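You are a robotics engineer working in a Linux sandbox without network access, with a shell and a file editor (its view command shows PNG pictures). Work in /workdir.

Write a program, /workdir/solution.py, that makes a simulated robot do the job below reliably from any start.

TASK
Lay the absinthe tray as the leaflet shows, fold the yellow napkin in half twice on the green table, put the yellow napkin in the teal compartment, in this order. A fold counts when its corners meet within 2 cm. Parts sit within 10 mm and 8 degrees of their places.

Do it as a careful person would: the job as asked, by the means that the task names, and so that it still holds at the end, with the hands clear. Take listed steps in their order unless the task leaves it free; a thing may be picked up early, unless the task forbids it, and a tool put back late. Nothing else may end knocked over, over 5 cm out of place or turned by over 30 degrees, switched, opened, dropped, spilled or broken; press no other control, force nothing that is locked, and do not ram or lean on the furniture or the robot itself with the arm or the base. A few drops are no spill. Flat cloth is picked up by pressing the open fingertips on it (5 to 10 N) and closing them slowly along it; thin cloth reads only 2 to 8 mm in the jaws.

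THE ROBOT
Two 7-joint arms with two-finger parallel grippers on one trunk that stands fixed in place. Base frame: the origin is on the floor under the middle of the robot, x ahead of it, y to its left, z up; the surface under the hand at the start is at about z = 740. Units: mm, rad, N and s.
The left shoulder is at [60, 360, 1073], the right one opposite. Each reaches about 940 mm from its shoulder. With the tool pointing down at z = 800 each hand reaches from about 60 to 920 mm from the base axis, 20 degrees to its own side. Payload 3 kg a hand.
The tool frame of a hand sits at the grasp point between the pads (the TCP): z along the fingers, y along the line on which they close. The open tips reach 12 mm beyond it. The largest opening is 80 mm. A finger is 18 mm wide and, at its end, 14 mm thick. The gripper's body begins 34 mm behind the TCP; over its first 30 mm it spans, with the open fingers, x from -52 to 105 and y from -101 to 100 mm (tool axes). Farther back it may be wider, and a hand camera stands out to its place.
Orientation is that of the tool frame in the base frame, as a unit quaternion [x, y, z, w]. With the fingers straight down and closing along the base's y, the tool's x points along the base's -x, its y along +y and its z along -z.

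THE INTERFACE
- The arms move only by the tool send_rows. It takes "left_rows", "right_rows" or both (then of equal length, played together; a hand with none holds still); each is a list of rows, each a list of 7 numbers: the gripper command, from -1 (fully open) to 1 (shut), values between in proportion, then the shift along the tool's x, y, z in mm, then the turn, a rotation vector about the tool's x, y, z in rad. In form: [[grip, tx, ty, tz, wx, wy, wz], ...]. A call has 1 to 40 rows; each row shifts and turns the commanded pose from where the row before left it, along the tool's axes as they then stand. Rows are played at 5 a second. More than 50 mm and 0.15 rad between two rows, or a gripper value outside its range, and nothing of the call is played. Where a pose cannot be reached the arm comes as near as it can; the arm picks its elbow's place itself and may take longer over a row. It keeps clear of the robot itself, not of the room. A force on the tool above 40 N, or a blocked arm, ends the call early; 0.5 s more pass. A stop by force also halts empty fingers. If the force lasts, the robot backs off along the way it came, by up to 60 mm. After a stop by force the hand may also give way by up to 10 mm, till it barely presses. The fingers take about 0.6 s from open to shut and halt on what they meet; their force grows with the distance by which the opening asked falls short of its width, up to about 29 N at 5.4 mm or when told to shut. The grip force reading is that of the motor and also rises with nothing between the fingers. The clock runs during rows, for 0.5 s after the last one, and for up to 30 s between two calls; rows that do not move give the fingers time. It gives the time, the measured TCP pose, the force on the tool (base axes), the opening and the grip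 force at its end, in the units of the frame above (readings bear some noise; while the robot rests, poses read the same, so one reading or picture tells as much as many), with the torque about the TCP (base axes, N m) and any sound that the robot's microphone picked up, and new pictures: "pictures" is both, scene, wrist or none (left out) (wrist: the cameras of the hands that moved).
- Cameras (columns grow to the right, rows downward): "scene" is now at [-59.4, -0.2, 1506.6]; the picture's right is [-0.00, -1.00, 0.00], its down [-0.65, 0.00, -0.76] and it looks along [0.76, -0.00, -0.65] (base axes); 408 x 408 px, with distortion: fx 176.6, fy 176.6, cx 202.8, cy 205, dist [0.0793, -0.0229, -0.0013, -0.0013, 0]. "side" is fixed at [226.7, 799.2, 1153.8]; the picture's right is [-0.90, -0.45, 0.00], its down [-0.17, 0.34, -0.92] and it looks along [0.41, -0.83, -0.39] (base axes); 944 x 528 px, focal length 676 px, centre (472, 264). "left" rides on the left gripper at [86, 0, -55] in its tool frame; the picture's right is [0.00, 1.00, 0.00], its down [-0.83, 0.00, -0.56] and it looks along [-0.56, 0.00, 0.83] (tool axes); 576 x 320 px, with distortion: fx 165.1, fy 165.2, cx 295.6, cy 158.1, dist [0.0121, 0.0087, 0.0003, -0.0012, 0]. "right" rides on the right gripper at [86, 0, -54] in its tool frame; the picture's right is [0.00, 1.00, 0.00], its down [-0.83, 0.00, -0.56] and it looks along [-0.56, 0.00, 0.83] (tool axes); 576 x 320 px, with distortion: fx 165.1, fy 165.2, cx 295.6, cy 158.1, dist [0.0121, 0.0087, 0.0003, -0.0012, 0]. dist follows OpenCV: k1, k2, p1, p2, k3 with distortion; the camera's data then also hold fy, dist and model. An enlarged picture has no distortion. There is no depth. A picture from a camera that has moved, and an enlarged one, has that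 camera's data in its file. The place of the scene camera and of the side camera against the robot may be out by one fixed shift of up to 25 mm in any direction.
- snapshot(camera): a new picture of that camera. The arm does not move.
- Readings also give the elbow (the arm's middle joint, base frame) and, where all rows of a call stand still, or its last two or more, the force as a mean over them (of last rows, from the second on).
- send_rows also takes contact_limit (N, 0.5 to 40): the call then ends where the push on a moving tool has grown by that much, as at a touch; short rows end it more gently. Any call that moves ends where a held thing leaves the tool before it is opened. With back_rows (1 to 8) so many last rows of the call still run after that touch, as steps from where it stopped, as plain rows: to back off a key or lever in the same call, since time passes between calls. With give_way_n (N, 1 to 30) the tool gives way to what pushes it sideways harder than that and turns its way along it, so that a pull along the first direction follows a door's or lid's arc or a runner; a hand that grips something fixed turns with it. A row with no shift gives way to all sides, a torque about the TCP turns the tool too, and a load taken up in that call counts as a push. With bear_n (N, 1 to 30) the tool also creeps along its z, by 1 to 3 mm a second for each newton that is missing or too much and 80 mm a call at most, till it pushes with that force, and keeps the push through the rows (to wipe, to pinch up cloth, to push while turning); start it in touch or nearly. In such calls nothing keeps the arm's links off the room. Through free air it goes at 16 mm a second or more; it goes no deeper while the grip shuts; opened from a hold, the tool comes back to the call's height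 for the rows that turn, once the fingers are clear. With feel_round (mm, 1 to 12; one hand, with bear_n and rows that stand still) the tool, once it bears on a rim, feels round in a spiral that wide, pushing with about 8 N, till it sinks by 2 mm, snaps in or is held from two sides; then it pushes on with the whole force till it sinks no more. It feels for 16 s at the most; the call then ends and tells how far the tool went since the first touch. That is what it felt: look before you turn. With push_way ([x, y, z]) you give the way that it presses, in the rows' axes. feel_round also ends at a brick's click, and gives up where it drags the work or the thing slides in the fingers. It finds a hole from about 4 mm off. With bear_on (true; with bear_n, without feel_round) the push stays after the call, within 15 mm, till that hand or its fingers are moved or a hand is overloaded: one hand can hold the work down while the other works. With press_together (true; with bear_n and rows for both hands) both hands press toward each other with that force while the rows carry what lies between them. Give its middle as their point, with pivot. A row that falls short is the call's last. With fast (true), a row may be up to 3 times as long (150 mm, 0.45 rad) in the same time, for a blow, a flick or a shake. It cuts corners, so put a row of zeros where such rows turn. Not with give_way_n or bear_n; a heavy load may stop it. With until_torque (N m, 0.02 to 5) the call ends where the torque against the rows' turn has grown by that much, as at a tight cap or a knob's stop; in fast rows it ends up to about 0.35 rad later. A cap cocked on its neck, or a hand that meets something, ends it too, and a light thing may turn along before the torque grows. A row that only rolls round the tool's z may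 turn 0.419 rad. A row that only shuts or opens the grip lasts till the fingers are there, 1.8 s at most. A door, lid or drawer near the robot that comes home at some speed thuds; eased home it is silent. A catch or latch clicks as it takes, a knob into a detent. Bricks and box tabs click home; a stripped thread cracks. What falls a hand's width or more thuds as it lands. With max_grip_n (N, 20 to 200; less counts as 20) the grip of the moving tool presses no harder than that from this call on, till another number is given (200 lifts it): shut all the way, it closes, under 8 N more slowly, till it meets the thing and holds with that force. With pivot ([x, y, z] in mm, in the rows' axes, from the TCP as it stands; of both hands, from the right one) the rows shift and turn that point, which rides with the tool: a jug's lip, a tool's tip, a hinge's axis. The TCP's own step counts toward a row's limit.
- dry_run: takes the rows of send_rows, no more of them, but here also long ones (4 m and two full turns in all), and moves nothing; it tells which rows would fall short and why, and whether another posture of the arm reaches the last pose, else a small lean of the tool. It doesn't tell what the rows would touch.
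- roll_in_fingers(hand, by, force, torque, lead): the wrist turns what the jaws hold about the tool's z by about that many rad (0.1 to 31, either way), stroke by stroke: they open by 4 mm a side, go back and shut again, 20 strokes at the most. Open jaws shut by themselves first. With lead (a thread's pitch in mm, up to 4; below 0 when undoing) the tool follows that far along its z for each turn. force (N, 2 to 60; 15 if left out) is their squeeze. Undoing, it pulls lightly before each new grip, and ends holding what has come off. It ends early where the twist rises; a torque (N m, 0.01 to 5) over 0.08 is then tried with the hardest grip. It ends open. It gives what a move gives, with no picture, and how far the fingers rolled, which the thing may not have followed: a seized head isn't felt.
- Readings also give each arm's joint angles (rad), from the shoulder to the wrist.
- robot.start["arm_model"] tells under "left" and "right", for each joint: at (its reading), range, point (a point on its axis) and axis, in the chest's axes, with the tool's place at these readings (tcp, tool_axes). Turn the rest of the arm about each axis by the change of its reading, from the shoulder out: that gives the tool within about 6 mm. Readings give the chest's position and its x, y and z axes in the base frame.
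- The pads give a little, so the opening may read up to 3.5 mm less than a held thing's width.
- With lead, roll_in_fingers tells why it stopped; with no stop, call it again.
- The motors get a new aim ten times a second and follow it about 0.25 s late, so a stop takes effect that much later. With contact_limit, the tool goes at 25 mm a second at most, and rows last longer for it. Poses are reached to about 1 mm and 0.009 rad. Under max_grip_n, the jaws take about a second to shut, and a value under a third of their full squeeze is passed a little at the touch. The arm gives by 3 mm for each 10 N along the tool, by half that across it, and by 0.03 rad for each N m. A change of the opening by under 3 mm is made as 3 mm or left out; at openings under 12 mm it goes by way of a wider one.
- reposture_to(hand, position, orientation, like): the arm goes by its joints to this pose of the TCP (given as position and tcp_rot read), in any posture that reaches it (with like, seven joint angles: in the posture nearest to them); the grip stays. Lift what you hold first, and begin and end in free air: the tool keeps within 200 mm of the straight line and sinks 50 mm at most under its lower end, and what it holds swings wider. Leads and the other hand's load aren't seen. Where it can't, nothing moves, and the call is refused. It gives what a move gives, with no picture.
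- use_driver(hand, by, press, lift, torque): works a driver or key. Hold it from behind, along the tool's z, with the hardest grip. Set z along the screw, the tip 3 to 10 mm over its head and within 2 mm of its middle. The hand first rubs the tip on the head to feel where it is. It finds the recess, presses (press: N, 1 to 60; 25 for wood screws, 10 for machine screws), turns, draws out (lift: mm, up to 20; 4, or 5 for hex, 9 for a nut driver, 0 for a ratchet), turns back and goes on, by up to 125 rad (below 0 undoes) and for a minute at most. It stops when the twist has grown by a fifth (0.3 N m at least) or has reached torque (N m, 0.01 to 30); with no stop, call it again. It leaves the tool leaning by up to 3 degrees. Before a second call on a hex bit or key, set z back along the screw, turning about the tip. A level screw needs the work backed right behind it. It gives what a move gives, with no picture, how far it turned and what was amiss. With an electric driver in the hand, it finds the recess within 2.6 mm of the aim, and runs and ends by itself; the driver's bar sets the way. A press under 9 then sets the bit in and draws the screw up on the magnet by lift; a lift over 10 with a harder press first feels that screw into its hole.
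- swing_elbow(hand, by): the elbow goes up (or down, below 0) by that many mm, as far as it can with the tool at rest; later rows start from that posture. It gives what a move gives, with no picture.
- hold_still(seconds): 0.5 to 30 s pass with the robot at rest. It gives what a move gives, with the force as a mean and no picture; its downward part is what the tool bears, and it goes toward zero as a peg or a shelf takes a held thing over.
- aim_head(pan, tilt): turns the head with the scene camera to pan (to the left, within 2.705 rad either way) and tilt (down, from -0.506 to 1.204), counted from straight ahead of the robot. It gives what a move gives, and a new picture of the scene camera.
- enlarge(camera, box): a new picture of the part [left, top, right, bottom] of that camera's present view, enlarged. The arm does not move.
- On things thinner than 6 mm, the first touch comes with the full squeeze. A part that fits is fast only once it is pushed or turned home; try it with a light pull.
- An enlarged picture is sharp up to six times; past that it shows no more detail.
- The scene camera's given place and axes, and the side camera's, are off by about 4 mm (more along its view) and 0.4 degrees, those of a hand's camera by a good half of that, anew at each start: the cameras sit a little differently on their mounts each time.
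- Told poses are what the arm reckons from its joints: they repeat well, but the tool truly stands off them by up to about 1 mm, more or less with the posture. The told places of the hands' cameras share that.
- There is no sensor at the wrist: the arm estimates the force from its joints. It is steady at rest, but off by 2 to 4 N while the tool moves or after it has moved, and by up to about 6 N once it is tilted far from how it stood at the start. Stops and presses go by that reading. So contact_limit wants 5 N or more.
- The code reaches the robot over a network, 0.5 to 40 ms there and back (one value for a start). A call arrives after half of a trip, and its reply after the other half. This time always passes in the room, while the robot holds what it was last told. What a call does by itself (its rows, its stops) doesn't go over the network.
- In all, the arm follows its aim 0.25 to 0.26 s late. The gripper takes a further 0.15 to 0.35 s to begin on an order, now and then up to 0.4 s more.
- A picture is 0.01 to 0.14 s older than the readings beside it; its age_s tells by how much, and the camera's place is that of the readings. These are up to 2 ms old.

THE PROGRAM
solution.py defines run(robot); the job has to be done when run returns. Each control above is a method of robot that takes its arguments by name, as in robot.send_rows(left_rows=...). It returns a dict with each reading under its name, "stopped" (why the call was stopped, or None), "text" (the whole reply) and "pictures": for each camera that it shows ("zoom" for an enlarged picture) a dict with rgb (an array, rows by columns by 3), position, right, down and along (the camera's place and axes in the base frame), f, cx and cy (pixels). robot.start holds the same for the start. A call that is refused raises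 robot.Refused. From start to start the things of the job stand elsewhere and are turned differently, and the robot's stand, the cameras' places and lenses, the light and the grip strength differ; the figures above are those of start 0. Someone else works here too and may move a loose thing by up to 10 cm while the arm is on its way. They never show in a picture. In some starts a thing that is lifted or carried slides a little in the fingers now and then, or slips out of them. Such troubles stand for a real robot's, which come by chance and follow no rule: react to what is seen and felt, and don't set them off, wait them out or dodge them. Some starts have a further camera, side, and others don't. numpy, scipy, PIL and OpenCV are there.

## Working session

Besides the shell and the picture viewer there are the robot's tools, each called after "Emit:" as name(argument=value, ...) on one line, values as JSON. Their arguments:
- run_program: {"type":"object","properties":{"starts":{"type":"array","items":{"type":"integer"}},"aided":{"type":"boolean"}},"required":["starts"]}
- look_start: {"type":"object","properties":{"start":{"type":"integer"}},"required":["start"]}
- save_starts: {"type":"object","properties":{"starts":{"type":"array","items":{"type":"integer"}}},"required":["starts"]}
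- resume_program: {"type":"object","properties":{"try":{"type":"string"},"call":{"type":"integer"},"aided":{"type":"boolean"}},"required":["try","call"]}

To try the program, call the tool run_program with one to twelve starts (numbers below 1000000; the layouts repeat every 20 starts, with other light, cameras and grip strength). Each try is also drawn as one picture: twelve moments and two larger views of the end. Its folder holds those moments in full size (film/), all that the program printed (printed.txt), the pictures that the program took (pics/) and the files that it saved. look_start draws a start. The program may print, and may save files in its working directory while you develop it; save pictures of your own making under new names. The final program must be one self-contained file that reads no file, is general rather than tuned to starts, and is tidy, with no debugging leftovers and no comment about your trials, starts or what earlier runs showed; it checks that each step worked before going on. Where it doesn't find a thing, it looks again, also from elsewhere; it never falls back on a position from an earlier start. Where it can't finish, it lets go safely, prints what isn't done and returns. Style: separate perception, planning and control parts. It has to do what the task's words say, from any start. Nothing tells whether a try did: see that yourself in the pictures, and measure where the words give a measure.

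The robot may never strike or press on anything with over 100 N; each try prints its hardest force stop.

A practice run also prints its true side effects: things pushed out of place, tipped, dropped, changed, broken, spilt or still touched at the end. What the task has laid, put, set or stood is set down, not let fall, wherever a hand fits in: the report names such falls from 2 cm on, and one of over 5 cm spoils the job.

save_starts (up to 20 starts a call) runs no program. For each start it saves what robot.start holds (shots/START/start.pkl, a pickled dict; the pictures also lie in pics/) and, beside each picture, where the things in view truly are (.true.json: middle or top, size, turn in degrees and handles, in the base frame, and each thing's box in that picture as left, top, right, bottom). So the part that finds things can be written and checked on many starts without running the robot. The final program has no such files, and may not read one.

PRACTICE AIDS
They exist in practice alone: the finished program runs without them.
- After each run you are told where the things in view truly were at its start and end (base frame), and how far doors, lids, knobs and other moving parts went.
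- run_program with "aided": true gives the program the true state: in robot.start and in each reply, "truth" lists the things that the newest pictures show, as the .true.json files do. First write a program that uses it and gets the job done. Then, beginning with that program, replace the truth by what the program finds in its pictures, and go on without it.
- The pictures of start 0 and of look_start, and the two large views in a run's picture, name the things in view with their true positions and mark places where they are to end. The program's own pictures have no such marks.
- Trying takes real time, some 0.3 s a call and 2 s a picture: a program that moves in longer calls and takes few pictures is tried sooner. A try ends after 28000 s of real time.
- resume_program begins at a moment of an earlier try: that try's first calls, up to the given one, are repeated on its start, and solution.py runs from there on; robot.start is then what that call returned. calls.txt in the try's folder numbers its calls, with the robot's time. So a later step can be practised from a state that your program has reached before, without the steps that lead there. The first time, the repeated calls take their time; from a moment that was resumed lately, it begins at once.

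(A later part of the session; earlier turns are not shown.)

```bash
cd /workdir; cat src/2_perception.py
```

```text
# ======================================================================== perception

Layer = namedtuple('Layer', 'z lines colour weight', defaults=(None, 1))
Match = namedtuple('Match', 'fit frame')

# Tints are log(red / green), log(blue / green) and log(green), counted from those of the table.
COLOURS = {
    'green': ((0, 0, -0.1), (0.2, 0.2, 1.2)),
    'yellow': ((0.45, -0.88, 0.35), (0.3, 0.55, 1.3)),
    'white': ((0.28, 0.17, 0.9), (0.2, 0.2, 0.7)),
    'paper': ((0.28, 0.13, 0.6), (0.2, 0.2, 0.7)),
    'wood': ((0.56, -0.19, 0.2), (0.22, 0.22, 0.9)),
    'teal': ((-0.42, 0.33, 0), (0.3, 0.25, 1)),
    'steel': ((0.25, 0.15, 0.4), (0.3, 0.22, 2.5)),
}


def circle(radius, x=0, y=0):
    return (ring(radius, 0, 36)[[*range(36), 0], :2] + [x, y]).tolist()


def mirrored(half):
    """A closed outline from its half at positive y, given with x falling."""
    return [*half, *[(x, -y) for x, y in reversed(half)], half[0]]


def box(length, width, x=0, y=0):
    return np.add(mirrored([(length, width), (-length, width)]), [x, y]).tolist()


SPOON_OUTLINE = mirrored([(75.5, 0), (60, 10.8), (18, 19.6), (13, 19.6), (7, 17.6), (-10.5, 6),
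                          (-11, 4.1), (-71, 5.9), (-75.5, 2.5)])
RINGS = [circle(58.2, *LARGE_RING[:2]), circle(30.5, *SMALL_RING[:2])]

# What a camera above sees of each thing: level lines, counterclockwise round their colour.
MODELS = {
    'table': [Layer(0, [[(-8.7, 400), (-8.7, -400)]], 'green')],
    'leaflet': [Layer(1, [[(0, 210), (0, -210)]], 'paper'),
                Layer(9, [[(10, 210), (0, 210)], [(0, -210), (10, -210)]], 'paper', 0.5)],
    'tray': [Layer(6, [box(99, 98, *COMPARTMENT[:2])], 'teal', 0.5), Layer(6, RINGS, None, 2),
             Layer(21, [box(106, 171)])],
    'rest': [Layer(6, [box(120, 25)], 'wood')],
    'saucer': [Layer(15, [circle(50)], 'white'), Layer(18.5, [circle(53.8)])],
    'carafe': [Layer(107.5, [circle(11.6)], 'wood'), Layer(50, [circle(27)], None, 0.5),
               Layer(1, [circle(26.5)], None, 0.5)],
    'spoon': [Layer(2, [SPOON_OUTLINE], 'steel')],
    'cube': [Layer(16, [box(8, 8)], 'white'), Layer(16, [box(8, 8)]), Layer(0, [box(8, 8)])],
    'glass': [Layer(127.3, [circle(36.4)], None, 2), Layer(102, [circle(33.4)]),
              Layer(47, [circle(19.8)]), Layer(3, [circle(32.3)])],
}
HULLS = {'leaflet': [(x, y, 1.75 * x) for x in (0, 150) for y in (-212, 212)],
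         'saucer': ring(52, 15, 24)}
CELL = {'table': 3, 'leaflet': 5, 'tray': 6, 'rest': 5, 'saucer': 3, 'spoon': 3}  # else 2 mm
GOOD_FIT = {'table': 0.4, 'leaflet': 0.5, 'tray': 0.55, 'rest': 0.45, 'saucer': 0.5, 'carafe': 0.3,
            'spoon': 0.34, 'cube': 0.36, 'glass': 0.22}
PAD_CORNER = (8.1, 50.0, -4.9)  # of an open finger, where it is nearest to the camera
FINGER_OUTLINES = [[(-1, 13), (15, 13), (15, -8), (-1, -8)], [(7, -5), (17, -5), (34, -36), (14, -36)]]
PAD_EDGES = [(-13, -7.4), (0, 0), (0, -1.5), (10, -7.3)]  # as seen from 100 mm


def likeness(colour, tints):
    middle, spread = np.float32(COLOURS[colour])
    apart = (tints - middle) / spread
    return np.clip(2 - 1.5 * np.sqrt(np.einsum('ijk,ijk->ij', apart, apart)), 0, 1)


class Patch:
    """A level grid of square cells; its rows run along x and its columns along y."""

    def __init__(self, centre, reach, cell):
        self.half = np.ceil(np.broadcast_to(reach, 2) / cell).astype(int)
        self.origin, self.cell = np.asarray(centre)[:3] - [*self.half * cell, 0], cell
        self.size = tuple((2 * self.half[::-1] + 1).tolist())

    def points(self, rows, columns):
        return self.origin + self.cell * np.stack([rows, columns, 0 * rows], axis=-1)


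class View:
    """A picture without distortion, and the camera that took it."""

    def __init__(self, picture, place, axes):
        self.place, self.axes = np.asarray(place, float), axes
        f, cx, cy = picture['f'], picture['cx'] - 0.5, picture['cy'] - 0.5
        self.lens = np.array([[f, 0, cx], [0, f, cy], [0, 0, 1]])
        red, green, blue = np.log(picture['rgb'].astype('f4') + 6).transpose(2, 0, 1)
        self.tints = cv2.GaussianBlur(np.dstack([red - green, blue - green, green]), (0, 0), 0.7)
        self.clear = np.ones(green.shape, 'f4')

    def pixels(self, points):
        seen = (points - self.place) @ self.axes.T @ self.lens.T
        return seen[..., :2] / np.maximum(seen[..., 2:], 1)

    def rays(self, pixels):
        pixels = np.concatenate([pixels, np.ones_like(pixels[..., :1])], axis=-1)
        return pixels @ np.linalg.inv(self.lens).T @ self.axes

    def box(self, point, span):
        """The part of the picture, in its own proportions, that shows a span round a point."""
        size = np.array(self.clear.shape[::-1])
        depth = (point - self.place) @ self.axes[2]
        half = size / 2 * np.clip(span * self.lens[0, 0] / depth / size[1], 1 / 6, 1)
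        middle = np.clip(self.pixels(point), half, size - half)
        return [*middle - half, *middle + half]

    def hide(self, points):
        """Leaves out what lies behind the hull of the points."""
        hull = cv2.convexHull(np.clip(self.pixels(points), -1e4, 1e4).astype('i4'))
        cv2.fillConvexPoly(self.clear, hull, 0)

    def cross_out(self, name, frame):
        """Leaves out a thing that has been found, lest its edges pass for another's."""
        if name in HULLS:
            self.hide(placed(frame, HULLS[name]))
        for layer in MODELS[name]:
            for line in layer.lines:
                pixels = self.pixels(placed(frame, [(x, y, layer.z) for x, y in line]))
                cv2.polylines(self.clear, [np.clip(pixels, -1e4, 1e4).astype('i4')], False, 0, 5)

    def table_tint(self):
        red, blue, _ = self.tints.transpose(2, 0, 1)
        return self.tints[(red < -0.08) & (red > -0.45) & (blue < -0.15) & (blue > -0.6)]

    def plan(self, image, patch):
        """An image of this view laid onto a patch, and where the view covers it."""
        cells = np.column_stack([(0, patch.cell, 0), (patch.cell, 0, 0), patch.origin - self.place])
        mapping = self.lens @ self.axes @ cells
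        flags = cv2.INTER_LINEAR | cv2.WARP_INVERSE_MAP
        return (cv2.warpPerspective(image, mapping, patch.size, None, flags, cv2.BORDER_REPLICATE),
                cv2.warpPerspective(self.clear, mapping, patch.size, None, flags))

    def evidence(self, patch, colour):
        """Per cell: the doubled direction of any edge there, however faint, and the colour."""
        distance = abs(self.place[2] - patch.origin[2])
        fine = int(np.clip(round(patch.cell * self.lens[0, 0] / distance / 1.3), 1, 4))
        middle = patch.points(*patch.half)
        finer = Patch(middle, (patch.half * fine + fine // 2 - 0.01) * patch.cell / fine,
                      patch.cell / fine)
        tints, clear = self.plan(self.tints, finer)
        dx, dy = (cv2.Sobel(tints, -1, *order, scale=1 / 8) for order in ((0, 1), (1, 0)))
        xx, yy, xy = (np.einsum('ijk,ijk->ij', a, b) for a, b in ((dx, dx), (dy, dy), (dx, dy)))
        layers = np.dstack([xx - yy, 2 * xy, xx + yy, clear])
        layers = cv2.GaussianBlur(cv2.resize(layers, patch.size, interpolation=cv2.INTER_AREA),
                                  (0, 0), 0.7)
        clear = (layers[..., 3:] > 0.95).astype('f4')
        if not clear.any():
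            return 0, clear
        edges = layers[..., :2] / (layers[..., 2:3] + 4 * np.median(layers[..., 2:3][clear > 0]))
        shade = (cv2.resize(likeness(colour, tints), patch.size, interpolation=cv2.INTER_AREA)
                 if colour else 0 * clear)
        return np.dstack([edges, shade]) * clear, clear


def extent(layer):
    return np.linalg.norm(np.concatenate(layer.lines), axis=1).max()


def templates(layer, yaws, cell, half):
    """For each yaw, the evidence that a layer should leave, as weights per cell."""
    pieces = []
    for line in layer.lines:
        corners = np.array(line) @ [1, 1j] / cell
        counts = np.ceil(2 * np.abs(np.diff(corners))).astype(int)
        pieces.append(np.append(corners[0], divided(corners, counts)))
    middles = np.concatenate([(piece[1:] + piece[:-1]) / 2 for piece in pieces])
    steps = np.concatenate([np.diff(piece) for piece in pieces])
    shares = layer.weight * np.abs(steps) / np.abs(steps).sum()
    for turn in np.exp(1j * yaws):
        points, outward = middles * turn + half * (1 + 1j), -1j * turn * steps / np.abs(steps)
        marks = [(0, points, (outward ** 2).real), (1, points, (outward ** 2).imag)]
        if layer.colour:
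            marks += [(2, points - side * outward * max(1, 2 / cell), side) for side in (1, -1)]
        weights = np.zeros((2 * half + 1, 2 * half + 1, 3), 'f4')
        for kind, at, value in marks:
            np.add.at(weights, (np.rint(at.real).astype(int), np.rint(at.imag).astype(int), kind),
                      value * shares)
        yield weights


def search(model, views, frame, reach, turns, cell):
    """Where near a frame, and in which of the turns from it, a model fits the views best."""
    yaws, reach = frame[3] + np.asarray(turns, float), np.ceil(np.broadcast_to(reach, 2) / cell)
    fits = np.zeros((len(yaws), *(2 * reach + 1).astype(int)), 'f4')
    for layer in model:
        half = int((extent(layer) + 2) / cell) + 3
        patch = Patch(frame[:3] + UP * layer.z, (reach + half - 0.01) * cell, cell)
        found, cover = map(sum, zip(*(view.evidence(patch, layer.colour) for view in views)))
        found = np.zeros(3, 'f4') + found / np.maximum(cover, 1)
        for fit, weights in zip(fits, templates(layer, yaws, cell, half)):
            fit += cv2.matchTemplate(found, weights, cv2.TM_CCORR)
    fits /= sum(layer.weight * (2 if layer.colour else 1) for layer in model)
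    peak = np.array(np.unravel_index(fits.argmax(), fits.shape))
    low = np.maximum(peak - 3, 0)
    near = fits[tuple(slice(a, b + 4) for a, b in zip(low, peak))]
    turn, *cells = low + ndimage.center_of_mass(np.maximum(near - fits.max() * 0.9, 1e-9))
    return Match(float(fits.max()), np.array([*frame[:2] + (cells - reach) * cell, frame[2],
                                              np.interp(turn, range(len(yaws)), yaws)]))


def locate(name, views, frame, reach, swing):
    """The best match for a thing within a reach and a turn of a frame, coarse and then fine."""
    model, cell = MODELS[name], CELL.get(name, 2)
    swing = min(swing, math.pi / SYMMETRY.get(name, 1)) * (SYMMETRY.get(name) != 24)
    for cell in (cell, cell / 4):
        step = 1.2 * cell / max(map(extent, model))
        count = math.ceil(swing / step)
        match = search(model, views, frame, reach, step * np.arange(-count, count + 1), cell)
        frame, reach, swing = match.frame, np.minimum(reach, 2 * cell), min(swing, step)
    return match


def napkin_outline(views, centre, reach, cell=0.5):
    """The points round the largest yellow area near a centre and at its height."""
    patch = Patch(centre, reach, cell)
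    plans = [view.plan(likeness('yellow', view.tints), patch) for view in views]
    vote = sum((yellow - 0.5) * clear for yellow, clear in plans)
    mask = (cv2.GaussianBlur(vote, (0, 0), 1.3) > 0.01).astype('u1')
    contours = cv2.findContours(mask, cv2.RETR_EXTERNAL, cv2.CHAIN_APPROX_NONE)[0]
    if not any(cv2.contourArea(contour) * cell ** 2 > 1500 for contour in contours):
        return None
    columns, rows = max(contours, key=cv2.contourArea)[:, 0].T
    return patch.points(rows, columns)


def area(outline):
    return cv2.contourArea(outline[:, :2].astype('f4'))


def farthest(outline, way):
    """The tip of an outline in a direction."""
    along = outline @ heading(way)
    middle = outline[along > along.max() - 2].mean(axis=0)
    return middle + heading(way) * (along.max() - middle @ heading(way))


def corners_of(outline, way=0.0):
    """Near left, near right, far right and far left, looking along a way."""
    return np.array([farthest(outline, way + turn * DEG) for turn in (135, -135, -45, 45)])


def tips(outline):
    """The points at which an outline turns sharply round its area."""
    points = outline[:, 0] + 1j * outline[:, 1]
    turn = np.angle((np.roll(points, -9) - points) * (points - np.roll(points, 9)).conj())
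    return outline[(turn > 0.52) & (turn == ndimage.maximum_filter1d(turn, 9, mode='wrap'))]


class Camera:
    """The head's camera."""

    def __init__(self, robot, name):
        self.robot, self.name = robot, name
        self.whole, self.tint = robot.start['pictures'][name], np.zeros(3, 'f4')

    def shoot(self, box):
        return self.robot.enlarge(camera=self.name, box=list(map(float, box)))['pictures']['zoom']

    def view(self, picture):
        view = View(picture, picture['position'],
                    np.array([picture['right'], picture['down'], picture['along']]))
        view.tints -= self.tint
        return view

    def look(self, point, span):
        return self.view(self.shoot(self.view(self.whole).box(point, span)))

    def balance(self, views):
        """Counts all tints from that of the table in these views."""
        self.tint = np.median(np.concatenate([view.table_tint() for view in views]), axis=0)


class HandCamera(Camera):
    """A hand's camera. Its mount is a little off, so it is measured against the fingers."""

    def __init__(self, robot, arms, hand):
        super().__init__(robot, hand)
        told, pose = super().view(self.whole), arms.pose(hand)
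        self.arms, self.axes = arms, told.axes @ tool_axes(pose)
        self.place = (told.place - pose[:3]) @ tool_axes(pose)

    def calibrate(self, pictures):
        """Takes pictures in which the open fingers stand before changing ground."""
        views = [View(picture, 100 * UP, np.array([[0, 1, 0], [1, 0, 0], -UP]))
                 for picture in pictures]
        self.balance(views)
        ends = []
        for side in (1, -1):
            model = [Layer(0, [np.multiply(PAD_EDGES, (1, side))])]
            corner = search(model, views, np.array([44, 60 * side, 0, 0]), 9, [0], 0.4).frame
            ends.append(np.array([corner[1], corner[0], 100]))
        middle = (ends[0] + ends[1]) * PAD_CORNER[1] / (ends[0][0] - ends[1][0])
        self.place = np.multiply(PAD_CORNER, (1, 0, 1)) - middle @ self.axes

    def stance(self):
        return self.arms.pose(self.name), self.arms.opening(self.name)

    def view(self, picture, stance=None):
        """The view in a pose and with an opening, less the hand itself and the horizon."""
        pose, opening = stance or self.stance()
        axes = tool_axes(pose)
        view = View(picture, pose[:3] + axes @ self.place, self.axes @ axes.T)
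        view.tints -= self.tint
        for side, outline in itertools.product((1, -1), FINGER_OUTLINES):
            corners = [(x, (opening / 2 + y) * side, z) for x in (-12, 12) for y, z in outline]
            view.hide(pose[:3] + corners @ axes.T)
        view.hide(pose[:3] + lattice((-900, 16), (-900, 900), (-35,)) @ axes.T)
        grid = np.dstack(np.meshgrid(*map(np.arange, view.clear.shape[::-1]))).astype('f4')
        view.clear *= view.rays(grid)[..., 2] < -0.1
        return view


class Eyes:
    """Keeps the scene, a dict of frames by name, and measures the napkin."""

    def __init__(self, robot, arms):
        self.cameras = {hand: HandCamera(robot, arms, hand) for hand in HANDS}
        self.head = Camera(robot, 'scene')
        self.scene, self.napkin, self.shots = {}, None, {hand: [] for hand in HANDS}

    def glance(self, near):
        """Takes each hand's picture of the table under it, and one of what lies nearer."""
        for hand, camera in self.cameras.items():
            column = camera.whole['cx']
            for top in (2, 102) if near else (102,):
                picture = camera.shoot((column - 180, top, column + 180, top + 200))
                self.shots[hand].append((picture, camera.stance()))

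    def take_stock(self, laid):
        """Finds all but the laid parts in the glances taken; returns the names that it missed."""
        views, missed = [], []
        for hand, camera in self.cameras.items():
            shots, self.shots[hand] = self.shots[hand], []
            if not self.scene:
                camera.calibrate([picture for picture, _ in shots[1:]])
            views += [camera.view(*shot) for shot in shots]
        outline = napkin_outline(views, np.array([600, 0, TABLE + 1]), (450, 650), 2)
        if outline is None:
            missed.append('napkin')
        else:
            self.napkin = corners_of(outline)
        for name in MODELS:
            if name not in laid and not self.recognise(name, views):
                missed.append(name)
                continue
            for view in views:
                view.cross_out(name, self.scene[name])
        return missed

    def recognise(self, name, views):
        """Looks for a thing where it was last, and then everywhere."""
        known = self.scene.get(name)
        if known is not None and self.confirm(name, views, known, 12):
            if np.all(np.abs(self.scene[name] - known) < (5, 5, 1, 2 * DEG)):
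                self.scene[name] = known  # it may have been measured from nearer by
            return True
        front = self.scene.get('table', [370])[0]
        if name == 'table':
            searches = [((front, 0, TABLE), (220, 0), 0)]
        else:
            searches = [((front + 350, 0, TABLE), (350, 700), 0.25 if name == 'leaflet' else 4)]
        if name == 'spoon' and 'rest' in self.scene:
            searches.append((self.scene['rest'][:3] + UP * HEIGHT['rest'], 60, 4))
        match = max((locate(name, views, np.append(middle, 0), reach, swing)
                     for middle, reach, swing in searches), key=lambda match: match.fit)
        if name in PARTS and match.frame[2] == TABLE:
            match = locate(name, views, shifted(match.frame, UP * self.footing(match.frame)), 8, 0.1)
        return self.accept(name, match, lenient=True)

    def footing(self, frame):
        """How far the tray's floor raises a part that lies in that place."""
        _, _, length, width, _, floor = SOLIDS['tray'][0]
        x, y, _ = seen_from(self.scene.get('tray', np.zeros(4)), frame[:3])
        return floor * (abs(x) < length and abs(y) < width)

    def look(self, hand, point, span):
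        return self.cameras[hand].look(point, span)

    def look_at(self, hand, name, span):
        return self.look(hand, self.scene[name][:3] + UP * HEIGHT[name], span)

    def accept(self, name, match, lenient):
        good = match.fit > GOOD_FIT[name] * (0.7 if lenient else 1)
        if good:
            self.scene[name] = match.frame
        return good

    def confirm(self, name, views, frame, reach, swing=0.2, lenient=False):
        """Notes where a thing is, if it is seen within reach of a frame."""
        match = locate(name, views, frame, reach, swing * (name != 'table'))
        return self.accept(name, match, lenient)

    def has_moved(self, hand, name):
        """Whether a thing fits a hand's view clearly better elsewhere than where it was."""
        views, frame = [self.look(hand, self.scene[name][:3], 1000)], self.scene[name]
        here, best = locate(name, views, frame, 6, 0.04), locate(name, views, frame, 110, 0.3)
        return best.fit > max(here.fit + 0.12, 0.6 * GOOD_FIT[name])

    def outline(self, hand, point, span):
        outline = napkin_outline([self.look(hand, point, span)], point, 0.65 * span)
        if outline is None:
            raise Trouble('the napkin is not in sight')
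        return outline

    def corner(self, hand, point, way):
        """The napkin's corner that points a given way, from near by."""
        return farthest(self.outline(hand, point, 160), way)

    def measure_edge(self, hand, y):
        """Notes where the table's front edge is."""
        table = self.scene['table']
        view = self.look(hand, np.array([table[0], y, TABLE]), 200)
        self.scene['table'] = locate('table', [view], table, (14, 0), 0).frame

    def lying(self, hand, folds):
        """The outline of the napkin, if it covers what so many folds leave of it."""
        outline = self.outline(hand, self.napkin.mean(axis=0), 440 - 50 * folds)
        share = area(outline) * 2 ** folds / NAPKIN_SIDE ** 2
        if abs(share - 1) > 0.1 + 0.05 * folds:
            raise Trouble(f'the napkin is not seen lying {FOLDED[folds]}')
        self.napkin = corners_of(outline)
        return outline

    def napkin_sides(self):
        """The corners of the open napkin, each seen by the hand that stands over its side."""
        corners = self.napkin.copy()
        for hand, side in zip(HANDS, ([0, 3], [1, 2])):
            corners[side] = corners_of(self.outline(hand, corners[side].mean(axis=0), 280))[side]
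        if np.abs(corners - self.napkin).max() > 12:
            raise Trouble('the napkin has moved')
        return corners

    def strip_end(self, expected):
        """The frame at the far left corner of the once folded napkin, x along that."""
        left, right = (self.corner(hand, placed(expected, (0, y, 2)), expected[3] + turn * DEG)
                       for hand, y, turn in zip(HANDS, (0, -NAPKIN_SIDE / 2), (45, -45)))
        return np.array([*left[:2], TABLE, bearing(left - right) - math.pi / 2])

    def loose_tips(self, point):
        """The napkin's visible tips at the corner nearest to the robot, as the head sees them."""
        view = self.head.look(point, 150)
        if not self.head.tint.any():
            self.head.balance([view])
            view.tints -= self.head.tint
        outline = napkin_outline([view], point, 110)
        if outline is None:
            return np.array([point])
        nearest = farthest(outline, math.pi)
        return np.array([nearest, *(tip for tip in tips(outline) if distance(tip, nearest) < 40)])

    def folded_napkin(self, hand, way):
        """The loose corners, which point about that way, and the closed one, from its sides."""
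        outline = self.lying(hand, 2)
        loose = farthest(outline, way)
        frame = np.append(loose, bearing(outline.mean(axis=0) - loose))
        local = seen_from(frame, outline)
        cuts = [local[np.abs(local[:, 0] - x) < 3, 1] for x in (130, 145, 160)]
        left, right = np.mean([(cut.max(), cut.min()) for cut in cuts], axis=0)
        self.napkin = corners_of(outline, way + 45 * DEG)
        return loose, placed(frame, (145 + (left - right) / 2, (left + right) / 2, 0))

    def napkin_in_tray(self, hand):
        frame = placed(self.scene['tray'], (*COMPARTMENT, 0))
        outline = seen_from(frame, self.outline(hand, frame[:3] + UP * 4, 330))
        within = np.abs(outline[:, :2]).max(axis=1) < 104
        return within.mean() > 0.85 and 0.18 < area(outline) / NAPKIN_SIDE ** 2 < 0.3
```

```bash
cd /workdir; cat src/3_planning.py; cat dev/trace.py dev/snap.py
```

```text
# ======================================================================== planning

Grip = namedtuple('Grip', 'opening release narrowest widest')
Transfer = namedtuple('Transfer', 'cost name hand grasp release spin spot')

GRIPS = {
    'carafe': Grip(60, 56, 20, 34),
    'saucer': Grip(30, 20, 1.5, 12),
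    'glass': Grip(80, 80, 60, 76),
    'spoon': Grip(30, 24, 5, 15),
    'cube': Grip(36, 26, 11, 21),
}
SPOON_GRIP, SPOON_TAPER = 9.1, 0.055
IMPOSSIBLE = 1000.0

HAND_BODY = np.concatenate([
    lattice((-28, 0, 28), np.linspace(-102, 102, 13), (-34,)),
    lattice((-30, 30), np.linspace(-102, 102, 9), (-70, -115)),
    lattice((0,), (-102, 106), (-70, -120)),
    lattice((74, 109), (-14, 14), (-48, -80)),
    lattice((55,), (0,), (-75,)),
    lattice((-37, 37), (-88,), (-150,)),
    ring(46, -145, 8), ring(50, -180, 8)])
WRIST_RADIUS = 70
UPPER_ARM, FOREARM = 326.6, 392.8


def finger_points(opening):
    half = opening / 2
    side = np.concatenate([lattice((-9, 9), (half, half + 14), (12,)),
                           lattice((-9, 9), (half + 15,), (-6,)),
                           lattice((-10, 10), (half + 26,), (-28,))])
    return np.concatenate([side, side * [1, -1, 1]])


def outline_points(name):
    """Points round the foot of a part's prisms, in its own frame."""
    return np.concatenate([
        (lattice((-length, 0, length), (-width, width), (0,))[:, None]
         + ring(rounding, 0, 12) + [x, y, 0]).reshape(-1, 3).round(1)
        for x, y, length, width, rounding, _ in SOLIDS[name]])


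def load_points(name, held):
    """The same points in the frame of a tool that has the given pose in the part's frame."""
    return (outline_points(name) - held[:3]) @ tool_axes(held)


def wrist_centres(hand, poses):
    along = tool_axes(poses)[..., 2]
    hub = poses[..., :3] - 207 * along
    inward = shoulder(hand) - hub
    inward -= along * np.sum(inward * along, axis=-1, keepdims=True)
    return hub + 88 * inward / np.linalg.norm(inward, axis=-1, keepdims=True)


def penalty(room, least, ample):
    """Nothing with ample room, growing as the room shrinks, prohibitive below the least."""
    return 4 * (np.maximum(0, ample - room) / (ample - least)) ** 2 + IMPOSSIBLE * (room < least)


def strain(hand, poses):
    """The cost of poses near the limits of the arm, taken with its elbow up."""
    arm = wrist_centres(hand, poses) - shoulder(hand)
    stretch = np.linalg.norm(arm, axis=-1)
    twist = np.abs(wrist_twist(hand, poses))
    cosine = (FOREARM ** 2 + stretch ** 2 - UPPER_ARM ** 2) / (2 * FOREARM * stretch)
    forearm_dip = np.arccos(np.minimum(cosine, 1)) - np.arcsin(arm[..., 2] / stretch) + 12 * DEG
    along = tool_axes(poses)[..., 2]
    outward = np.sum(along[..., :2] * arm[..., :2], axis=-1) / np.hypot(arm[..., 0], arm[..., 1])
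    bend = np.arctan2(-along[..., 2], outward) - forearm_dip
    return (penalty(719 - stretch, 4, 30) + penalty(stretch, 218, 280) + penalty(bend, -0.45, 0.05)
            + penalty(164 * DEG - twist, 8 * DEG, 40 * DEG) + 0.1 * twist)


def within_reach(hand, pose):
    """The pose, leaned toward the shoulder no more than the arm needs."""
    away = bearing(pose[:3] - shoulder(hand)) - pose[3]
    for lean in np.arange(0, 36, 4) * DEG:
        leaned = wound(hand, pose + lean * np.array([0, 0, 0, 0, math.cos(away), -math.sin(away)]))
        if np.linalg.norm(wrist_centres(hand, leaned) - shoulder(hand)) < 705:
            break
    return leaned


def pinch_pose(point, depth, yaw=0.0, pitch=0.0, roll=0.0):
    """The pose whose pads hold the point so far beyond the TCP."""
    pose = pose_at(point, yaw, pitch, roll)
    return shifted(pose, -depth * tool_axes(pose)[:, 2])


def grasps(name, on_rest, to_table):
    """The ways to hold a part: pose to take it, pose to let it go (in its frame), and cost."""
    if name == 'saucer':
        # Held by its sloping wall it hangs askew, so the hand leans out to level it.
        for side, pitch, roll in itertools.product((1, -1), (0, -12, 12), (36, 29, 22)):
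            take = pinch_pose((0, 48 * side, 10), 12, 0, pitch * DEG, 22 * DEG * side)
            sin, cos, askew = math.sin(roll * DEG), math.cos(roll * DEG), (51 - roll) * DEG
            height = 52.9 * cos - 28.2 * sin + 37 * math.sin(askew) + 9 * math.cos(askew)
            leave = pose_at((take[0], 54 * side, height), 0, pitch * DEG, roll * DEG * side)
            yield take, leave, abs(pitch) / 4 + (36 - roll) / 4
        return
    point, depth, tip_gap = {'carafe': ((0, 0, 92), 0, 0), 'glass': ((0, 0, 118), 0, 0),
                             'spoon': ((-40, 0, 2), 7.5, 1), 'cube': ((0, 0, 10), 5, 3)}[name]
    for yaw in (math.pi, 0) if name == 'spoon' else (0,):
        for pitch in np.array([0, 10, -10, 20, -20, 28, -28]) * DEG:
            deep = pinch_pose(point, depth, yaw, pitch)
            lowest = tip_gap + 12 * math.cos(pitch) + 9 * abs(math.sin(pitch))
            shallow = shifted(deep, UP * max(0, lowest - deep[2]))
            take, leave = deep if on_rest else shallow, shallow if to_table or not on_rest else deep
            yield take, leave, (pitch / (14 * DEG)) ** 2 + (name == 'spoon' and yaw == 0)


def spins(count):
    return np.arange(count) * 2 * math.pi / count


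def spun(frame, spin):
    return np.asarray(frame) + [0, 0, 0, spin]


class Linkage:
    """The joints of one arm, which follows a path with the least motion of them."""

    TWISTING = np.array([0, 0, 1, 0, 0.6, 0, 0])
    CAUTION = np.array([2.5, 1, 2.5, 0.2, 2.5, 1, 1])

    def __init__(self, hand, start):
        model, chest = start['arm_model'][hand], np.array(start['chest position'])
        self.hand, self.rest = hand, np.array(model['at'])
        self.points, self.tcp = model['point'] + chest, model['tcp'] + chest
        self.axes = np.array([unit(axis) for axis in model['axis']])
        self.tool, (self.low, self.high) = np.array(model['tool_axes']).T, np.array(model['range']).T

    def forward(self, angles):
        """The tool's place and axes, and the Jacobian (in metres)."""
        turn, shift, points, axes = np.eye(3), np.zeros(3), [], []
        joints = Rotation.from_rotvec(self.axes * (angles - self.rest)[:, None]).as_matrix()
        for point, axis, joint in zip(self.points, self.axes, joints):
            points.append(turn @ point + shift)
            axes.append(turn @ axis)
            shift, turn = shift + turn @ (point - joint @ point), turn @ joint
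        tcp = turn @ self.tcp + shift
        return tcp, turn @ self.tool, np.hstack([np.cross(axes, tcp - points) / 1000, axes]).T

    def stepped(self, angles, place, axes):
        """The angles one step nearer to a pose, and the way they can change under a still tool."""
        here, turned, jacobian = self.forward(angles)
        error = np.append((place - here) / 1000, cv2.Rodrigues(axes @ turned.T)[0])
        left, gains, right = np.linalg.svd(jacobian)
        step = error @ left * gains / (gains ** 2 + 1e-4) @ right[:6]
        return angles + step / max(1, np.abs(step).max() / 0.3), right[6]

    def unwinding(self, angles, place, axes):
        """The postures on the way to the least twisted one for a pose."""
        postures = []
        for _ in range(120):
            before, (angles, free) = angles, self.stepped(angles, place, axes)
            push = np.exp(4 * (angles - self.high)) - np.exp(4 * (self.low - angles))
            angles = angles - free * np.clip(0.4 * free @ (angles * self.TWISTING + 2 * push),
                                             -0.06, 0.06)
            postures.append(angles)
            if np.abs(angles - before).max() < 0.006:
                break
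        return postures

    def natural(self, pose):
        way, side = bearing(pose[:3] - shoulder(self.hand)), SIDE[self.hand]
        guess = np.array([-side * way, 0.3, 0, 2.0, 0, 0.8, side * (pose[3] - way)])
        return self.unwinding(guess, pose[:3], tool_axes(pose))[-1]

    def rehearsal(self, angles, path):
        """The cost of coming near the ends of the joints along a path."""
        path = np.array(path)
        path, leeway = divided(path, step_counts(path, 30, 0.1)), math.inf
        for pose, axes in zip(path, tool_axes(path)):
            for _ in range(2):
                angles, _ = self.stepped(angles, pose[:3], axes)
            room = np.minimum(angles - self.low, self.high - angles) / self.CAUTION
            leeway = min(leeway, room.min())
        return penalty(max(leeway, 0.04), 0.04, 0.3) + 40 * (leeway < 0.04)


class Planner:
    """Chooses grasps and routes among the things of the scene, a dict of frames by name."""

    def __init__(self, scene, linkages):
        self.scene, self.linkages = scene, linkages

    def goal(self, name):
        """Where a part belongs on the tray, drawn halfway to the part that bears it."""
        scene = self.scene
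        goal = placed(scene['tray'], (*PLACES[name], 0))
        if SUPPORT[name] != 'tray':
            seat = placed(scene[SUPPORT[name]], (BLADE_MIDDLE * (name == 'cube'), 0, 0))
            goal[:2] += (seat - placed(scene['tray'], PLACES['saucer']))[:2] / 2
        return goal

    def misfit(self, name):
        """How far a part is from its goal, as a share of what is let pass."""
        frame, goal = self.scene[name], self.goal(name)
        turn = wrap(frame[3] - goal[3], 2 * math.pi / SYMMETRY[name]) * (SYMMETRY[name] < 24)
        return max(np.linalg.norm(frame[:3] - goal[:3]) / 5, abs(turn) / (5 * DEG))

    def prisms(self, points, skip):
        """For each prism near the points: their distances beside it and over its top."""
        low, high = points[..., :2].reshape(-1, 2).min(0), points[..., :2].reshape(-1, 2).max(0)
        for name, frame in self.scene.items():
            outside = np.linalg.norm(np.clip(frame[:2], low, high) - frame[:2])
            if name in skip or (outside > 400 and name != 'table'):
                continue
            local = seen_from(frame, points)
            for x, y, length, width, rounding, top in SOLIDS[name]:
                dx, dy = np.abs(local[..., 0] - x) - length, np.abs(local[..., 1] - y) - width
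                beside = (np.hypot(np.maximum(dx, 0), np.maximum(dy, 0))
                          + np.minimum(np.maximum(dx, dy), 0) - rounding)
                yield beside, local[..., 2] - top

    def gaps(self, points, skip=()):
        """For each prism near the points: their distances from it."""
        for beside, over in self.prisms(points, skip):
            yield (np.hypot(np.maximum(beside, 0), np.maximum(over, 0))
                   + np.minimum(np.maximum(beside, over), 0))

    @staticmethod
    def hand_points(hand, poses, tool_points):
        """The wrist, then the given points of the tool, at each of the poses."""
        points = poses[:, None, :3] + np.einsum('kij,nj->kni', tool_axes(poses), tool_points)
        return np.concatenate([wrist_centres(hand, poses)[:, None], points], axis=1)

    def crowding(self, hand, poses, opening, skip=()):
        """The cost of poses that bring the hand close to things."""
        points = self.hand_points(hand, poses, np.concatenate([HAND_BODY, finger_points(opening)]))
        cost, body = np.zeros(len(poses)), len(HAND_BODY) + 1
        for gap in self.gaps(points, skip):
            gap[:, 0] -= WRIST_RADIUS
            cost += penalty(gap[:, :body].min(axis=1), 3, 28)
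            cost += penalty(gap[:, body:].min(axis=1), -1, 7)
        return cost

    def best_spins(self, hand, frame, local, turns, opening, skip):
        """Costs and turns about a thing's axis for a pose in its frame: a few good, unlike ones."""
        poses = wound(hand, [placed(spun(frame, turn), local) for turn in turns])
        cost = np.maximum(strain(hand, poses), strain(hand, shifted(poses, UP * 60)))
        if cost.min() < IMPOSSIBLE:
            cost += self.crowding(hand, poses, opening, skip)
        chosen = []
        while cost.min() < IMPOSSIBLE and len(chosen) < 3:
            chosen.append((cost.min(), turns[cost.argmin()]))
            cost[np.abs(wrap(turns - chosen[-1][1])) < 40 * DEG] = IMPOSSIBLE
        return chosen

    def viewpoint(self, hand, point, yaw, height):
        """A pose from which the hand's camera looks at a point, if it can from straight above."""
        changes = lattice(spins(4), np.array([0, 17, 34]) * DEG, np.array([0, -15, 15]) * DEG)
        poses = np.array([pose_at(point, *change + (yaw, -19 * DEG, 0)) for change in changes])
        sight = (86 - height * math.sin(19 * DEG), 0, height * math.cos(19 * DEG) - 55)
        poses = wound(hand, shifted(poses, -tool_axes(poses) @ sight))
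        cost = strain(hand, poses) + self.crowding(hand, poses, 80)
        return poses[np.argmin(cost + 2 * (changes[:, 0] > 0) + 6 * np.abs(changes[:, 1:]).sum(1))]

    def release_pose(self, move, held):
        target = self.goal(move.name) if move.spot is None else move.spot
        return wound(move.hand, placed(spun(target, move.spin), held))

    @staticmethod
    def slid(move, opening):
        """The hold at this opening: the spoon's handle tapers, so it tells how far that slid."""
        change = (opening - SPOON_GRIP) * (move.name == 'spoon')
        return shifted(move.release, (-change / SPOON_TAPER * (abs(change) > 0.5), 0, 0))

    def carrying_cost(self, move):
        linkage = self.linkages[move.hand]
        start = shifted(wound(move.hand, placed(self.scene[move.name], move.grasp)), UP * 50)
        end = self.release_pose(move, move.release)
        path = self.route(move.hand, start, shifted(end, UP * 35), linkage.natural(start), 30,
                          load_points(move.name, move.release), (move.name,))
        return linkage.rehearsal(linkage.natural(start), [*path, end, shifted(end, UP * 90)])

    def transfer(self, name, spot=None, bound=IMPOSSIBLE):
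        """The best way for one hand to bring a part to its goal, or to a spot on the table."""
        frame, grip, turns = self.scene[name], GRIPS[name], spins(SYMMETRY[name])
        target = self.goal(name) if spot is None else spot
        on_rest = name == 'spoon' and frame[2] > TABLE + 10
        ways, options, best = grasps(name, on_rest, spot is not None), [], None
        for hand, (take, leave, cost) in itertools.product(HANDS, ways):
            takes = self.best_spins(hand, frame, take, turns, grip.opening,
                                    (name, 'rest') if on_rest else (name,))
            leaves = takes and self.best_spins(hand, target, leave, turns, grip.release, (name,))
            options += [Transfer(cost + taking + leaving, name, hand, placed((0, 0, 0, turn), take),
                                 leave, spin, spot)
                        for (taking, turn), (leaving, spin) in itertools.product(takes, leaves)]
        for option in sorted(options, key=lambda option: option.cost)[:12]:
            if option.cost < bound - 0.5:
                option = option._replace(cost=option.cost + self.carrying_cost(option))
                if option.cost < bound:
                    best, bound = option, option.cost
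        return best

    def free_spots(self, name, napkin):
        """Clear spots that both arms reach, the most promising first."""
        front, frame, goal = self.scene['table'][0], self.scene[name], self.goal(name)
        size = np.linalg.norm(outline_points(name), axis=1).max()
        spots = lattice(np.arange(front + size + 35, 760, 30), np.arange(-300, 301, 30), (TABLE,))
        cost = sum(np.linalg.norm(spots[:, :2] - end[:2], axis=1) for end in (frame, goal)) / 150
        for hand in HANDS:
            cost += penalty(830 - np.linalg.norm(spots[:, :2] - shoulder(hand)[:2], axis=1), 0, 90)
        for beside, over in self.prisms(spots, (name, 'table')):
            cost += penalty(beside - size, 8, 40 if over[0] > -30 else 110)
        inside = np.array([cv2.pointPolygonTest(napkin[:, :2].astype('f4'), tuple(spot[:2]), True)
                           for spot in spots])
        cost += 1.5 * (inside > 0) + 4 * (np.abs(inside) < size + 12)
        spots[:, 2] += inside > 0
        return [spots[i] for i in np.argsort(cost)[:4] if cost[i] < IMPOSSIBLE]

    def next_transfer(self, name, napkin):
        """Straight to the goal if one hand does that with ease, else to where the other takes over."""
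        best = self.transfer(name)
        if best and best.cost < 12:
            return best
        bound = best.cost - 6 if best else IMPOSSIBLE
        turns = spins(8) if name == 'spoon' else [self.scene['tray'][3]]
        for point, turn in itertools.product(self.free_spots(name, napkin), turns):
            spot = np.array([*point, turn])
            first = self.transfer(name, spot, bound)
            second = first and Planner({**self.scene, name: spot}, self.linkages).transfer(
                name, bound=bound - first.cost)
            if second:
                best, bound = first, first.cost + second.cost
        if best is None:
            raise Trouble(f'no way to bring the {name} to its place')
        return best

    def route(self, hand, start, goal, angles, opening, load=(), skip=()):
        """Poses from start to goal that keep the hand and its load (tool points) off all things.

        The load stays low, and over the bare table where it can.
        """
        tool = np.concatenate([HAND_BODY, finger_points(opening), np.reshape(load, (-1, 3))])
        middle, best = (start + goal) / 2, (math.inf, None)
        detours = [np.zeros(3), *ring(90, 0, 6), *ring(190, 0, 8)]
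        for detour, share in itertools.product(detours, (0.5, 0.1, 0.9)):
            via = shifted(middle, detour)
            via[3:] = start[3:] + share * (goal[3:] - start[3:])
            corners = np.array([start, via, goal])
            path = np.vstack([start, divided(corners, step_counts(corners, 30, 0.14))])
            rise, exposed = np.zeros(len(path)), np.zeros(len(path), bool)
            for beside, over in self.prisms(self.hand_points(hand, path, tool), skip):
                beside[:, 0] -= WRIST_RADIUS
                over[:, 0] -= WRIST_RADIUS
                rise = np.maximum(rise, np.where(beside < 24, 16 - over, 0).max(axis=1))
            if len(load):
                for beside, _ in self.prisms(self.hand_points(hand, path, load), (*skip, 'table')):
                    exposed |= beside[:, 1:].min(axis=1) < 12
            height = path[:, 2] + ndimage.maximum_filter1d(rise, 3)
            path[:, 2] = np.minimum(np.maximum.accumulate(height),
                                    np.maximum.accumulate(height[::-1])[::-1])
            climb = path[:, 2].max() - max(start[2], goal[2])
            effort = strain(hand, path).max() - strain(hand, np.array([start, goal])).max()
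            effort = max(0, effort) + 0.7 * max(0, exposed.sum() - 4)
            cost = len(path) * 0.3 + climb / (12 if len(load) else 40) + effort
            if cost < best[0]:
                path = np.vstack([path, goal])
                winding = self.linkages[hand].rehearsal(angles, [start, *path])
                best = min(best, (cost + winding, path), key=lambda option: option[0])
                if climb < 15 and effort + winding < 1:
                    break
        return best[1]


# ---- dev tracing
import pickle, os, time, traceback
KEYS = dict(carafe='carafe', saucer='saucer', glass='glass', spoon='slotted spoon', cube='cube', rest='rest', tray='tray', leaflet='leaflet', table='table', napkin='napkin')
def log(*a):
    open('log.txt', 'a').write(' '.join(np.array2string(x, precision=1, suppress_small=True, separator=',').replace(' ', '').replace('\n', '') if isinstance(x, np.ndarray) else '%.2f' % x if isinstance(x, float) else str(x) for x in a) + ' #%d\n' % getattr(DEV, 'calls', 0))
def true_frames(truth):
    out = {}
    for t in truth or []:
        for k, e in KEYS.items():
            if not t['name'].endswith(e): continue
            if k == 'napkin': out[k] = np.array(t['own_corners']); out['napkin_c'] = np.array(t['centre']); continue
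            if k == 'table': out[k] = np.array([t['top'][0] - 350, t['top'][1], 740, 0.]); continue
            yaw = t['yaw'] * DEG + dict(spoon=math.pi, rest=math.pi / 2, leaflet=math.pi / 2).get(k, 0)
            f = np.array([*t['centre'][:2], t['foot_top_z'][0], wrap(yaw)])
            if k == 'leaflet': f = placed(f, (-96.5, 0, 0, 0))
            out[k] = f
    return out
class DEV: truth = {}; n = 0; w = None; tag = ''; raw = []
def variant(tag):
    for i in range(999):
        try: os.mkdir('/tmp/var_%s_%d' % (tag, i)); return i
        except FileExistsError: pass
def hook(cls, name, before=None, after=None):
    f = getattr(cls, name)
    def g(self, *a, **k):
        if before: before(self, *a, **k)
        t = time.process_time(); r = f(self, *a, **k); DEV.cpu = time.process_time() - t
        if after: after(self, r, *a, **k)
        return r
    setattr(cls, name, g)
def _shoot(self, box):
    r = self.robot.enlarge(camera=self.name, box=list(map(float, box))); z = dict(r['pictures']['zoom']); DEV.raw = r.get('truth') or []; DEV.truth.update(true_frames(DEV.raw))
    os.makedirs('v', exist_ok=True); z['rgb'] = cv2.imencode('.png', z['rgb'])[1]; hand = self.name in HANDS
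    pickle.dump(dict(pic=z, hand=self.name, tag=DEV.tag, truth=dict(DEV.truth), seen=list(true_frames(DEV.raw)), raw=DEV.raw, pose=self.stance()[0] if hand else None, opening=self.stance()[1] if hand else None, scene={k: v.copy() for k, v in DEV.w.scene.items()}), open('v/%03d_%s.pkl' % (DEV.n, DEV.tag), 'wb')); DEV.n += 1
    return r['pictures']['zoom']
Camera.shoot = _shoot
def err(name, f):
    if name not in DEV.truth: return f
    d = f - DEV.truth[name]; d[3] = wrap(d[3], 2 * math.pi / SYMMETRY.get(name, 2 if name == 'rest' else 1)) / DEG * (SYMMETRY.get(name) != 24)
    return d * [1, name != 'table', 1, 1]
def nap(tag, *more):
    if 'napkin' not in DEV.truth: return log('NAP', tag, *more)
    C = DEV.truth['napkin']; L = seen_from([*C.mean(0), bearing(DEV.truth['napkin_c'] - C.mean(0)) + 45 * DEG], C)
    log('NAP', tag, 'S %.1f' % max(np.linalg.norm(a - b) for a in C for b in C), L[[0, 3, 2, 1], :2].round().astype(int), *more)
_locate = locate
def locate(name, *a):
    DEV.m = _locate(name, *a); return DEV.m
def settag(t): return lambda s, *a, **k: setattr(DEV, 'tag', t + ('_' + a[1] if t in ('find', 'hover') else ''))
for n_, t_ in dict(glance='survey', look_at='find', has_moved='hover', lying='lying', napkin_sides='side', corner='corner', measure_edge='edge', loose_tips='tips', napkin_in_tray='end').items(): hook(Eyes, n_, settag(t_))
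hook(Worker, '__init__', after=lambda s, r, *a: setattr(DEV, 'w', s))
hook(Eyes, 'confirm', after=lambda s, r, name, views, frame, reach, *a, **k: log('  see' if r else '  MISS', name, len(views), reach, 'fit', DEV.m.fit, 'err', err(name, DEV.m.frame), 'moved %.0f' % distance(frame, DEV.m.frame)))
hook(Eyes, 'recognise', after=lambda s, r, name, views: log('  rec' if r else '  NOTFOUND', name, 'fit', DEV.m.fit, 'err', err(name, s.scene.get(name, DEV.m.frame)), 'cpu', DEV.cpu))
hook(Eyes, 'has_moved', after=lambda s, r, hand, name: log('  HASMOVED' if r else '  stays', name, 'best', DEV.m.fit, err(name, DEV.m.frame), 'open', DEV.w.arms.opening(hand)))
hook(Eyes, 'napkin_sides', after=lambda s, r: log('NAP sides err', (r - DEV.truth.get('napkin', 0))[:, :2]))
def _lying(s, r, hand, folds):
    if folds == 1 and 'napkin' in DEV.truth: log('NAP strip %.2f' % (area(r) / 9e4), 'y %.0f' % s.napkin[:, 1].mean(), seen_from([*s.napkin[3], 0], DEV.truth['napkin'])[[0, 3, 2, 1], :2].round().astype(int), 'hang %.0f' % (DEV.truth['table'][0] - DEV.truth['napkin'][:, 0].min()))
hook(Eyes, 'lying', after=_lying)
hook(Eyes, 'measure_edge', after=lambda s, r, *a: log('NAP edge err', err('table', s.scene['table'])[0]))
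hook(Eyes, 'loose_tips', after=lambda s, r, p: nap('tips', 'seen %.1f' % np.linalg.norm(r - r[:, None], axis=-1).max(), 'n', len(r), 'x-F %.0f' % (r[0, 0] - s.scene['table'][0])))
hook(Eyes, 'folded_napkin', after=lambda s, r, *a: nap('folded', 'way %.0f' % (bearing(r[1] - r[0]) / DEG), 'B', seen_from(DEV.B, DEV.truth['napkin'])[[0, 3, 2, 1], :2].round().astype(int) if 'napkin' in DEV.truth and abs(bearing(r[1] - r[0])) > 1 else ''))
hook(Eyes, 'corner', after=lambda s, r, h, p, way: way == math.pi and nap('over', 'hang %.0f' % (s.scene['table'][0] - r[0]), 'y %.0f' % r[1]))
hook(Eyes, 'napkin_in_tray', after=lambda s, r, *a: nap('end', r, 'centre', (seen_from(DEV.truth['tray'], DEV.truth['napkin_c']) - COMPARTMENT) if 'napkin' in DEV.truth else '', 't', DEV.w.arms.reading['time_s']))
hook(NapkinFolder, 'check_pinches', before=lambda s, *a: log('NAP pinch', s.arms.opening('left'), s.arms.opening('right')))
hook(NapkinFolder, 'clamp', after=lambda s, r, *a: log('NAP clamp', r, *[s.arms.opening(h) for h in a[0]], 'lean %.0f' % (s.arms.pose('right')[5] / DEG), 'F', np.array(s.arms.reading['right_contact_force'])))
hook(Planner, 'next_transfer', after=lambda s, m, name, n: log('PLAN', name, m.hand, 'cost %.1f' % m.cost, 'spot', m.spot, 'yaw %.0f pitch %.0f rel roll %.0f spin %.0f' % (wrap(m.grasp[3] + s.scene[name][3]) / DEG, m.grasp[4] / DEG, m.release[5] / DEG, m.spin / DEG), 'cpu %.1f' % DEV.cpu))
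def _played(self, r, paths, **kw):
    for h, p in paths.items():
        e = self.pose(h)[:3] - p[-1][:3]
        if (r or np.linalg.norm(e) > 4) and 'bear_n' not in kw: log('  STOP', h, str(r)[:70], e, self.pose(h), self.angles(h), [t[:150] for t in self.reading['text'].split('\n') if 'short' in t])
hook(Arms, 'play', after=_played)
hook(Arms, 'reposture', after=lambda s, r, hand, pose, like: r or log('  REFUSED reposture', hand, pose))
def _inspected(s, r, move):
    n = move.name; T = DEV.truth
    e = seen_from(T['tray'], T[n]) - [*PLACES[n], 0] if n in T else np.zeros(4); e[3] = wrap(e[3], 2 * math.pi / SYMMETRY[n]) / DEG * (SYMMETRY[n] < 24)
    log('LAID' if r else 'OFF', n, 'misfit', float(s.planner.misfit(n)), 'true', e, 't', s.arms.reading['time_s'])
hook(TrayLayer, 'inspect', after=_inspected)
hook(ClothPlanner, 'first_laying', after=lambda s, r, *a: log('LANE F', s.scene['table'][0], r[-1][:2], 'later %.1f' % s.later_cost(r[-1][1] + 57), 'cpu %.1f' % DEV.cpu))
_print = print
def print(*a, **k): _print(*a, **k); log('PRINT', *a)
hook(Arms, 'press', before=lambda s, hand, force, touch: log('NAP press', hand, force))
hook(Eyes, 'strip_end', before=settag('B'), after=lambda s, r, e: log('NAP B', seen_from(e, r)[:2], '%.1f' % ((r[3] - e[3]) / DEG), seen_from(r, DEV.truth['napkin'])[[0, 3], :2].round().astype(int) if 'napkin' in DEV.truth else '') or setattr(DEV, 'B', r))
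hook(TrayLayer, 'measure_tray', before=lambda s: setattr(DEV, 'tag', 'rings'))
def hang(tag, s):
    DEV.tag = 'hang'; s.eyes.head.look(s.arms.pose('right')[:3] - UP * 80, 300); p = s.arms.pose('right')
    if 'napkin_c' in DEV.truth: log('NAP', tag, 'centre in hand', seen_from(p[:4], DEV.truth['napkin_c']), 'corners', seen_from(p[:4], DEV.truth['napkin'].mean(0)), 'lean', p[4:] / DEG)
def _wait(s, r, hands, rows, **k):
    if DEV.calls and list(hands) == ['right'] and s.opening('right') < 12 and 'cube' in DEV.w.laid + DEV.skip: hang('hanging', DEV.w); hang('hanging', DEV.w)
DEV.skip = []
hook(Arms, 'wait', after=_wait)
def _clamped(s, r, *a):
    if r and 'napkin' in DEV.truth: log('NAP diagonal %.1f' % (bearing(DEV.truth['napkin_c'] - DEV.truth['napkin'].mean(0)) / DEG), 'off %.1f' % (DEV.truth['napkin'].mean(0)[1] - s.arms.pose('right')[1]))
hook(NapkinFolder, 'take_corners', after=_clamped)
def _laid(s, r, *a):
    if 'napkin' not in DEV.truth: return
    f = placed(DEV.truth['tray'], (*COMPARTMENT, 0)); c = seen_from(f, DEV.truth['napkin'].mean(0)); f[3] += round((bearing(c) - 45 * DEG) / (90 * DEG)) * 90 * DEG + 45 * DEG
    log('NAP lies centre', seen_from(f, DEV.truth['napkin_c']), 'corners', seen_from(f, DEV.truth['napkin'].mean(0)), 'way %.0f' % (wrap(f[3]) / DEG))
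hook(Eyes, 'napkin_in_tray', after=_laid)
REPLAY = None
class Tape:
    """Records replies; with REPLAY = (folder, n) the first n calls are answered from that folder's tape."""
    def __init__(s, robot):
        s.robot, s.Refused, s.out, s.n = robot, robot.Refused, open('tape.pkl', 'wb'), 0
        s.src = REPLAY and open(REPLAY[0] + '/tape.pkl', 'rb'); s.start = s.keep(s.read() if REPLAY else robot.start)
    def read(s):
        r = pickle.load(s.src)
        if isinstance(r, dict):
            for p in r.get('pictures', {}).values(): p['rgb'] = cv2.imdecode(p['rgb'], 1)
        return r
    def keep(s, r):
        c = r if isinstance(r, str) else {**r, 'pictures': {k: {**p, 'rgb': cv2.imencode('.png', p['rgb'])[1]} for k, p in (r.get('pictures') or {}).items()}}
        pickle.dump(c, s.out); s.out.flush(); return r
    def __getattr__(s, name):
        def call(**kw):
            s.n += 1; DEV.calls = s.n
            if REPLAY and s.n <= REPLAY[1]: r = s.read()
            else:
                try: r = getattr(s.robot, name)(**kw)
                except s.Refused as e: r = str(e)
            if isinstance(s.keep(r), str): raise s.Refused(r)
            return r
        return call
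DEV.calls = 0
_run = run
def run(robot):
    try:
        if 'setup' in globals(): setup()
        _run(robot if os.path.isdir('/tmp/fake') and os.getcwd().startswith('/tmp/fake') else Tape(robot))
    except Exception: log(traceback.format_exc()); print('EXC')

def snap(tag, point, span, cams=('side', 'scene')):
    w = DEV.w; DEV.tag = tag; point = np.array(point[:3], float)
    for c in cams:
        if c in HANDS: w.eyes.look(c, point, span)
        elif c in w.arms.robot.start['pictures']: Camera(w.arms.robot, c).look(point, span)
```

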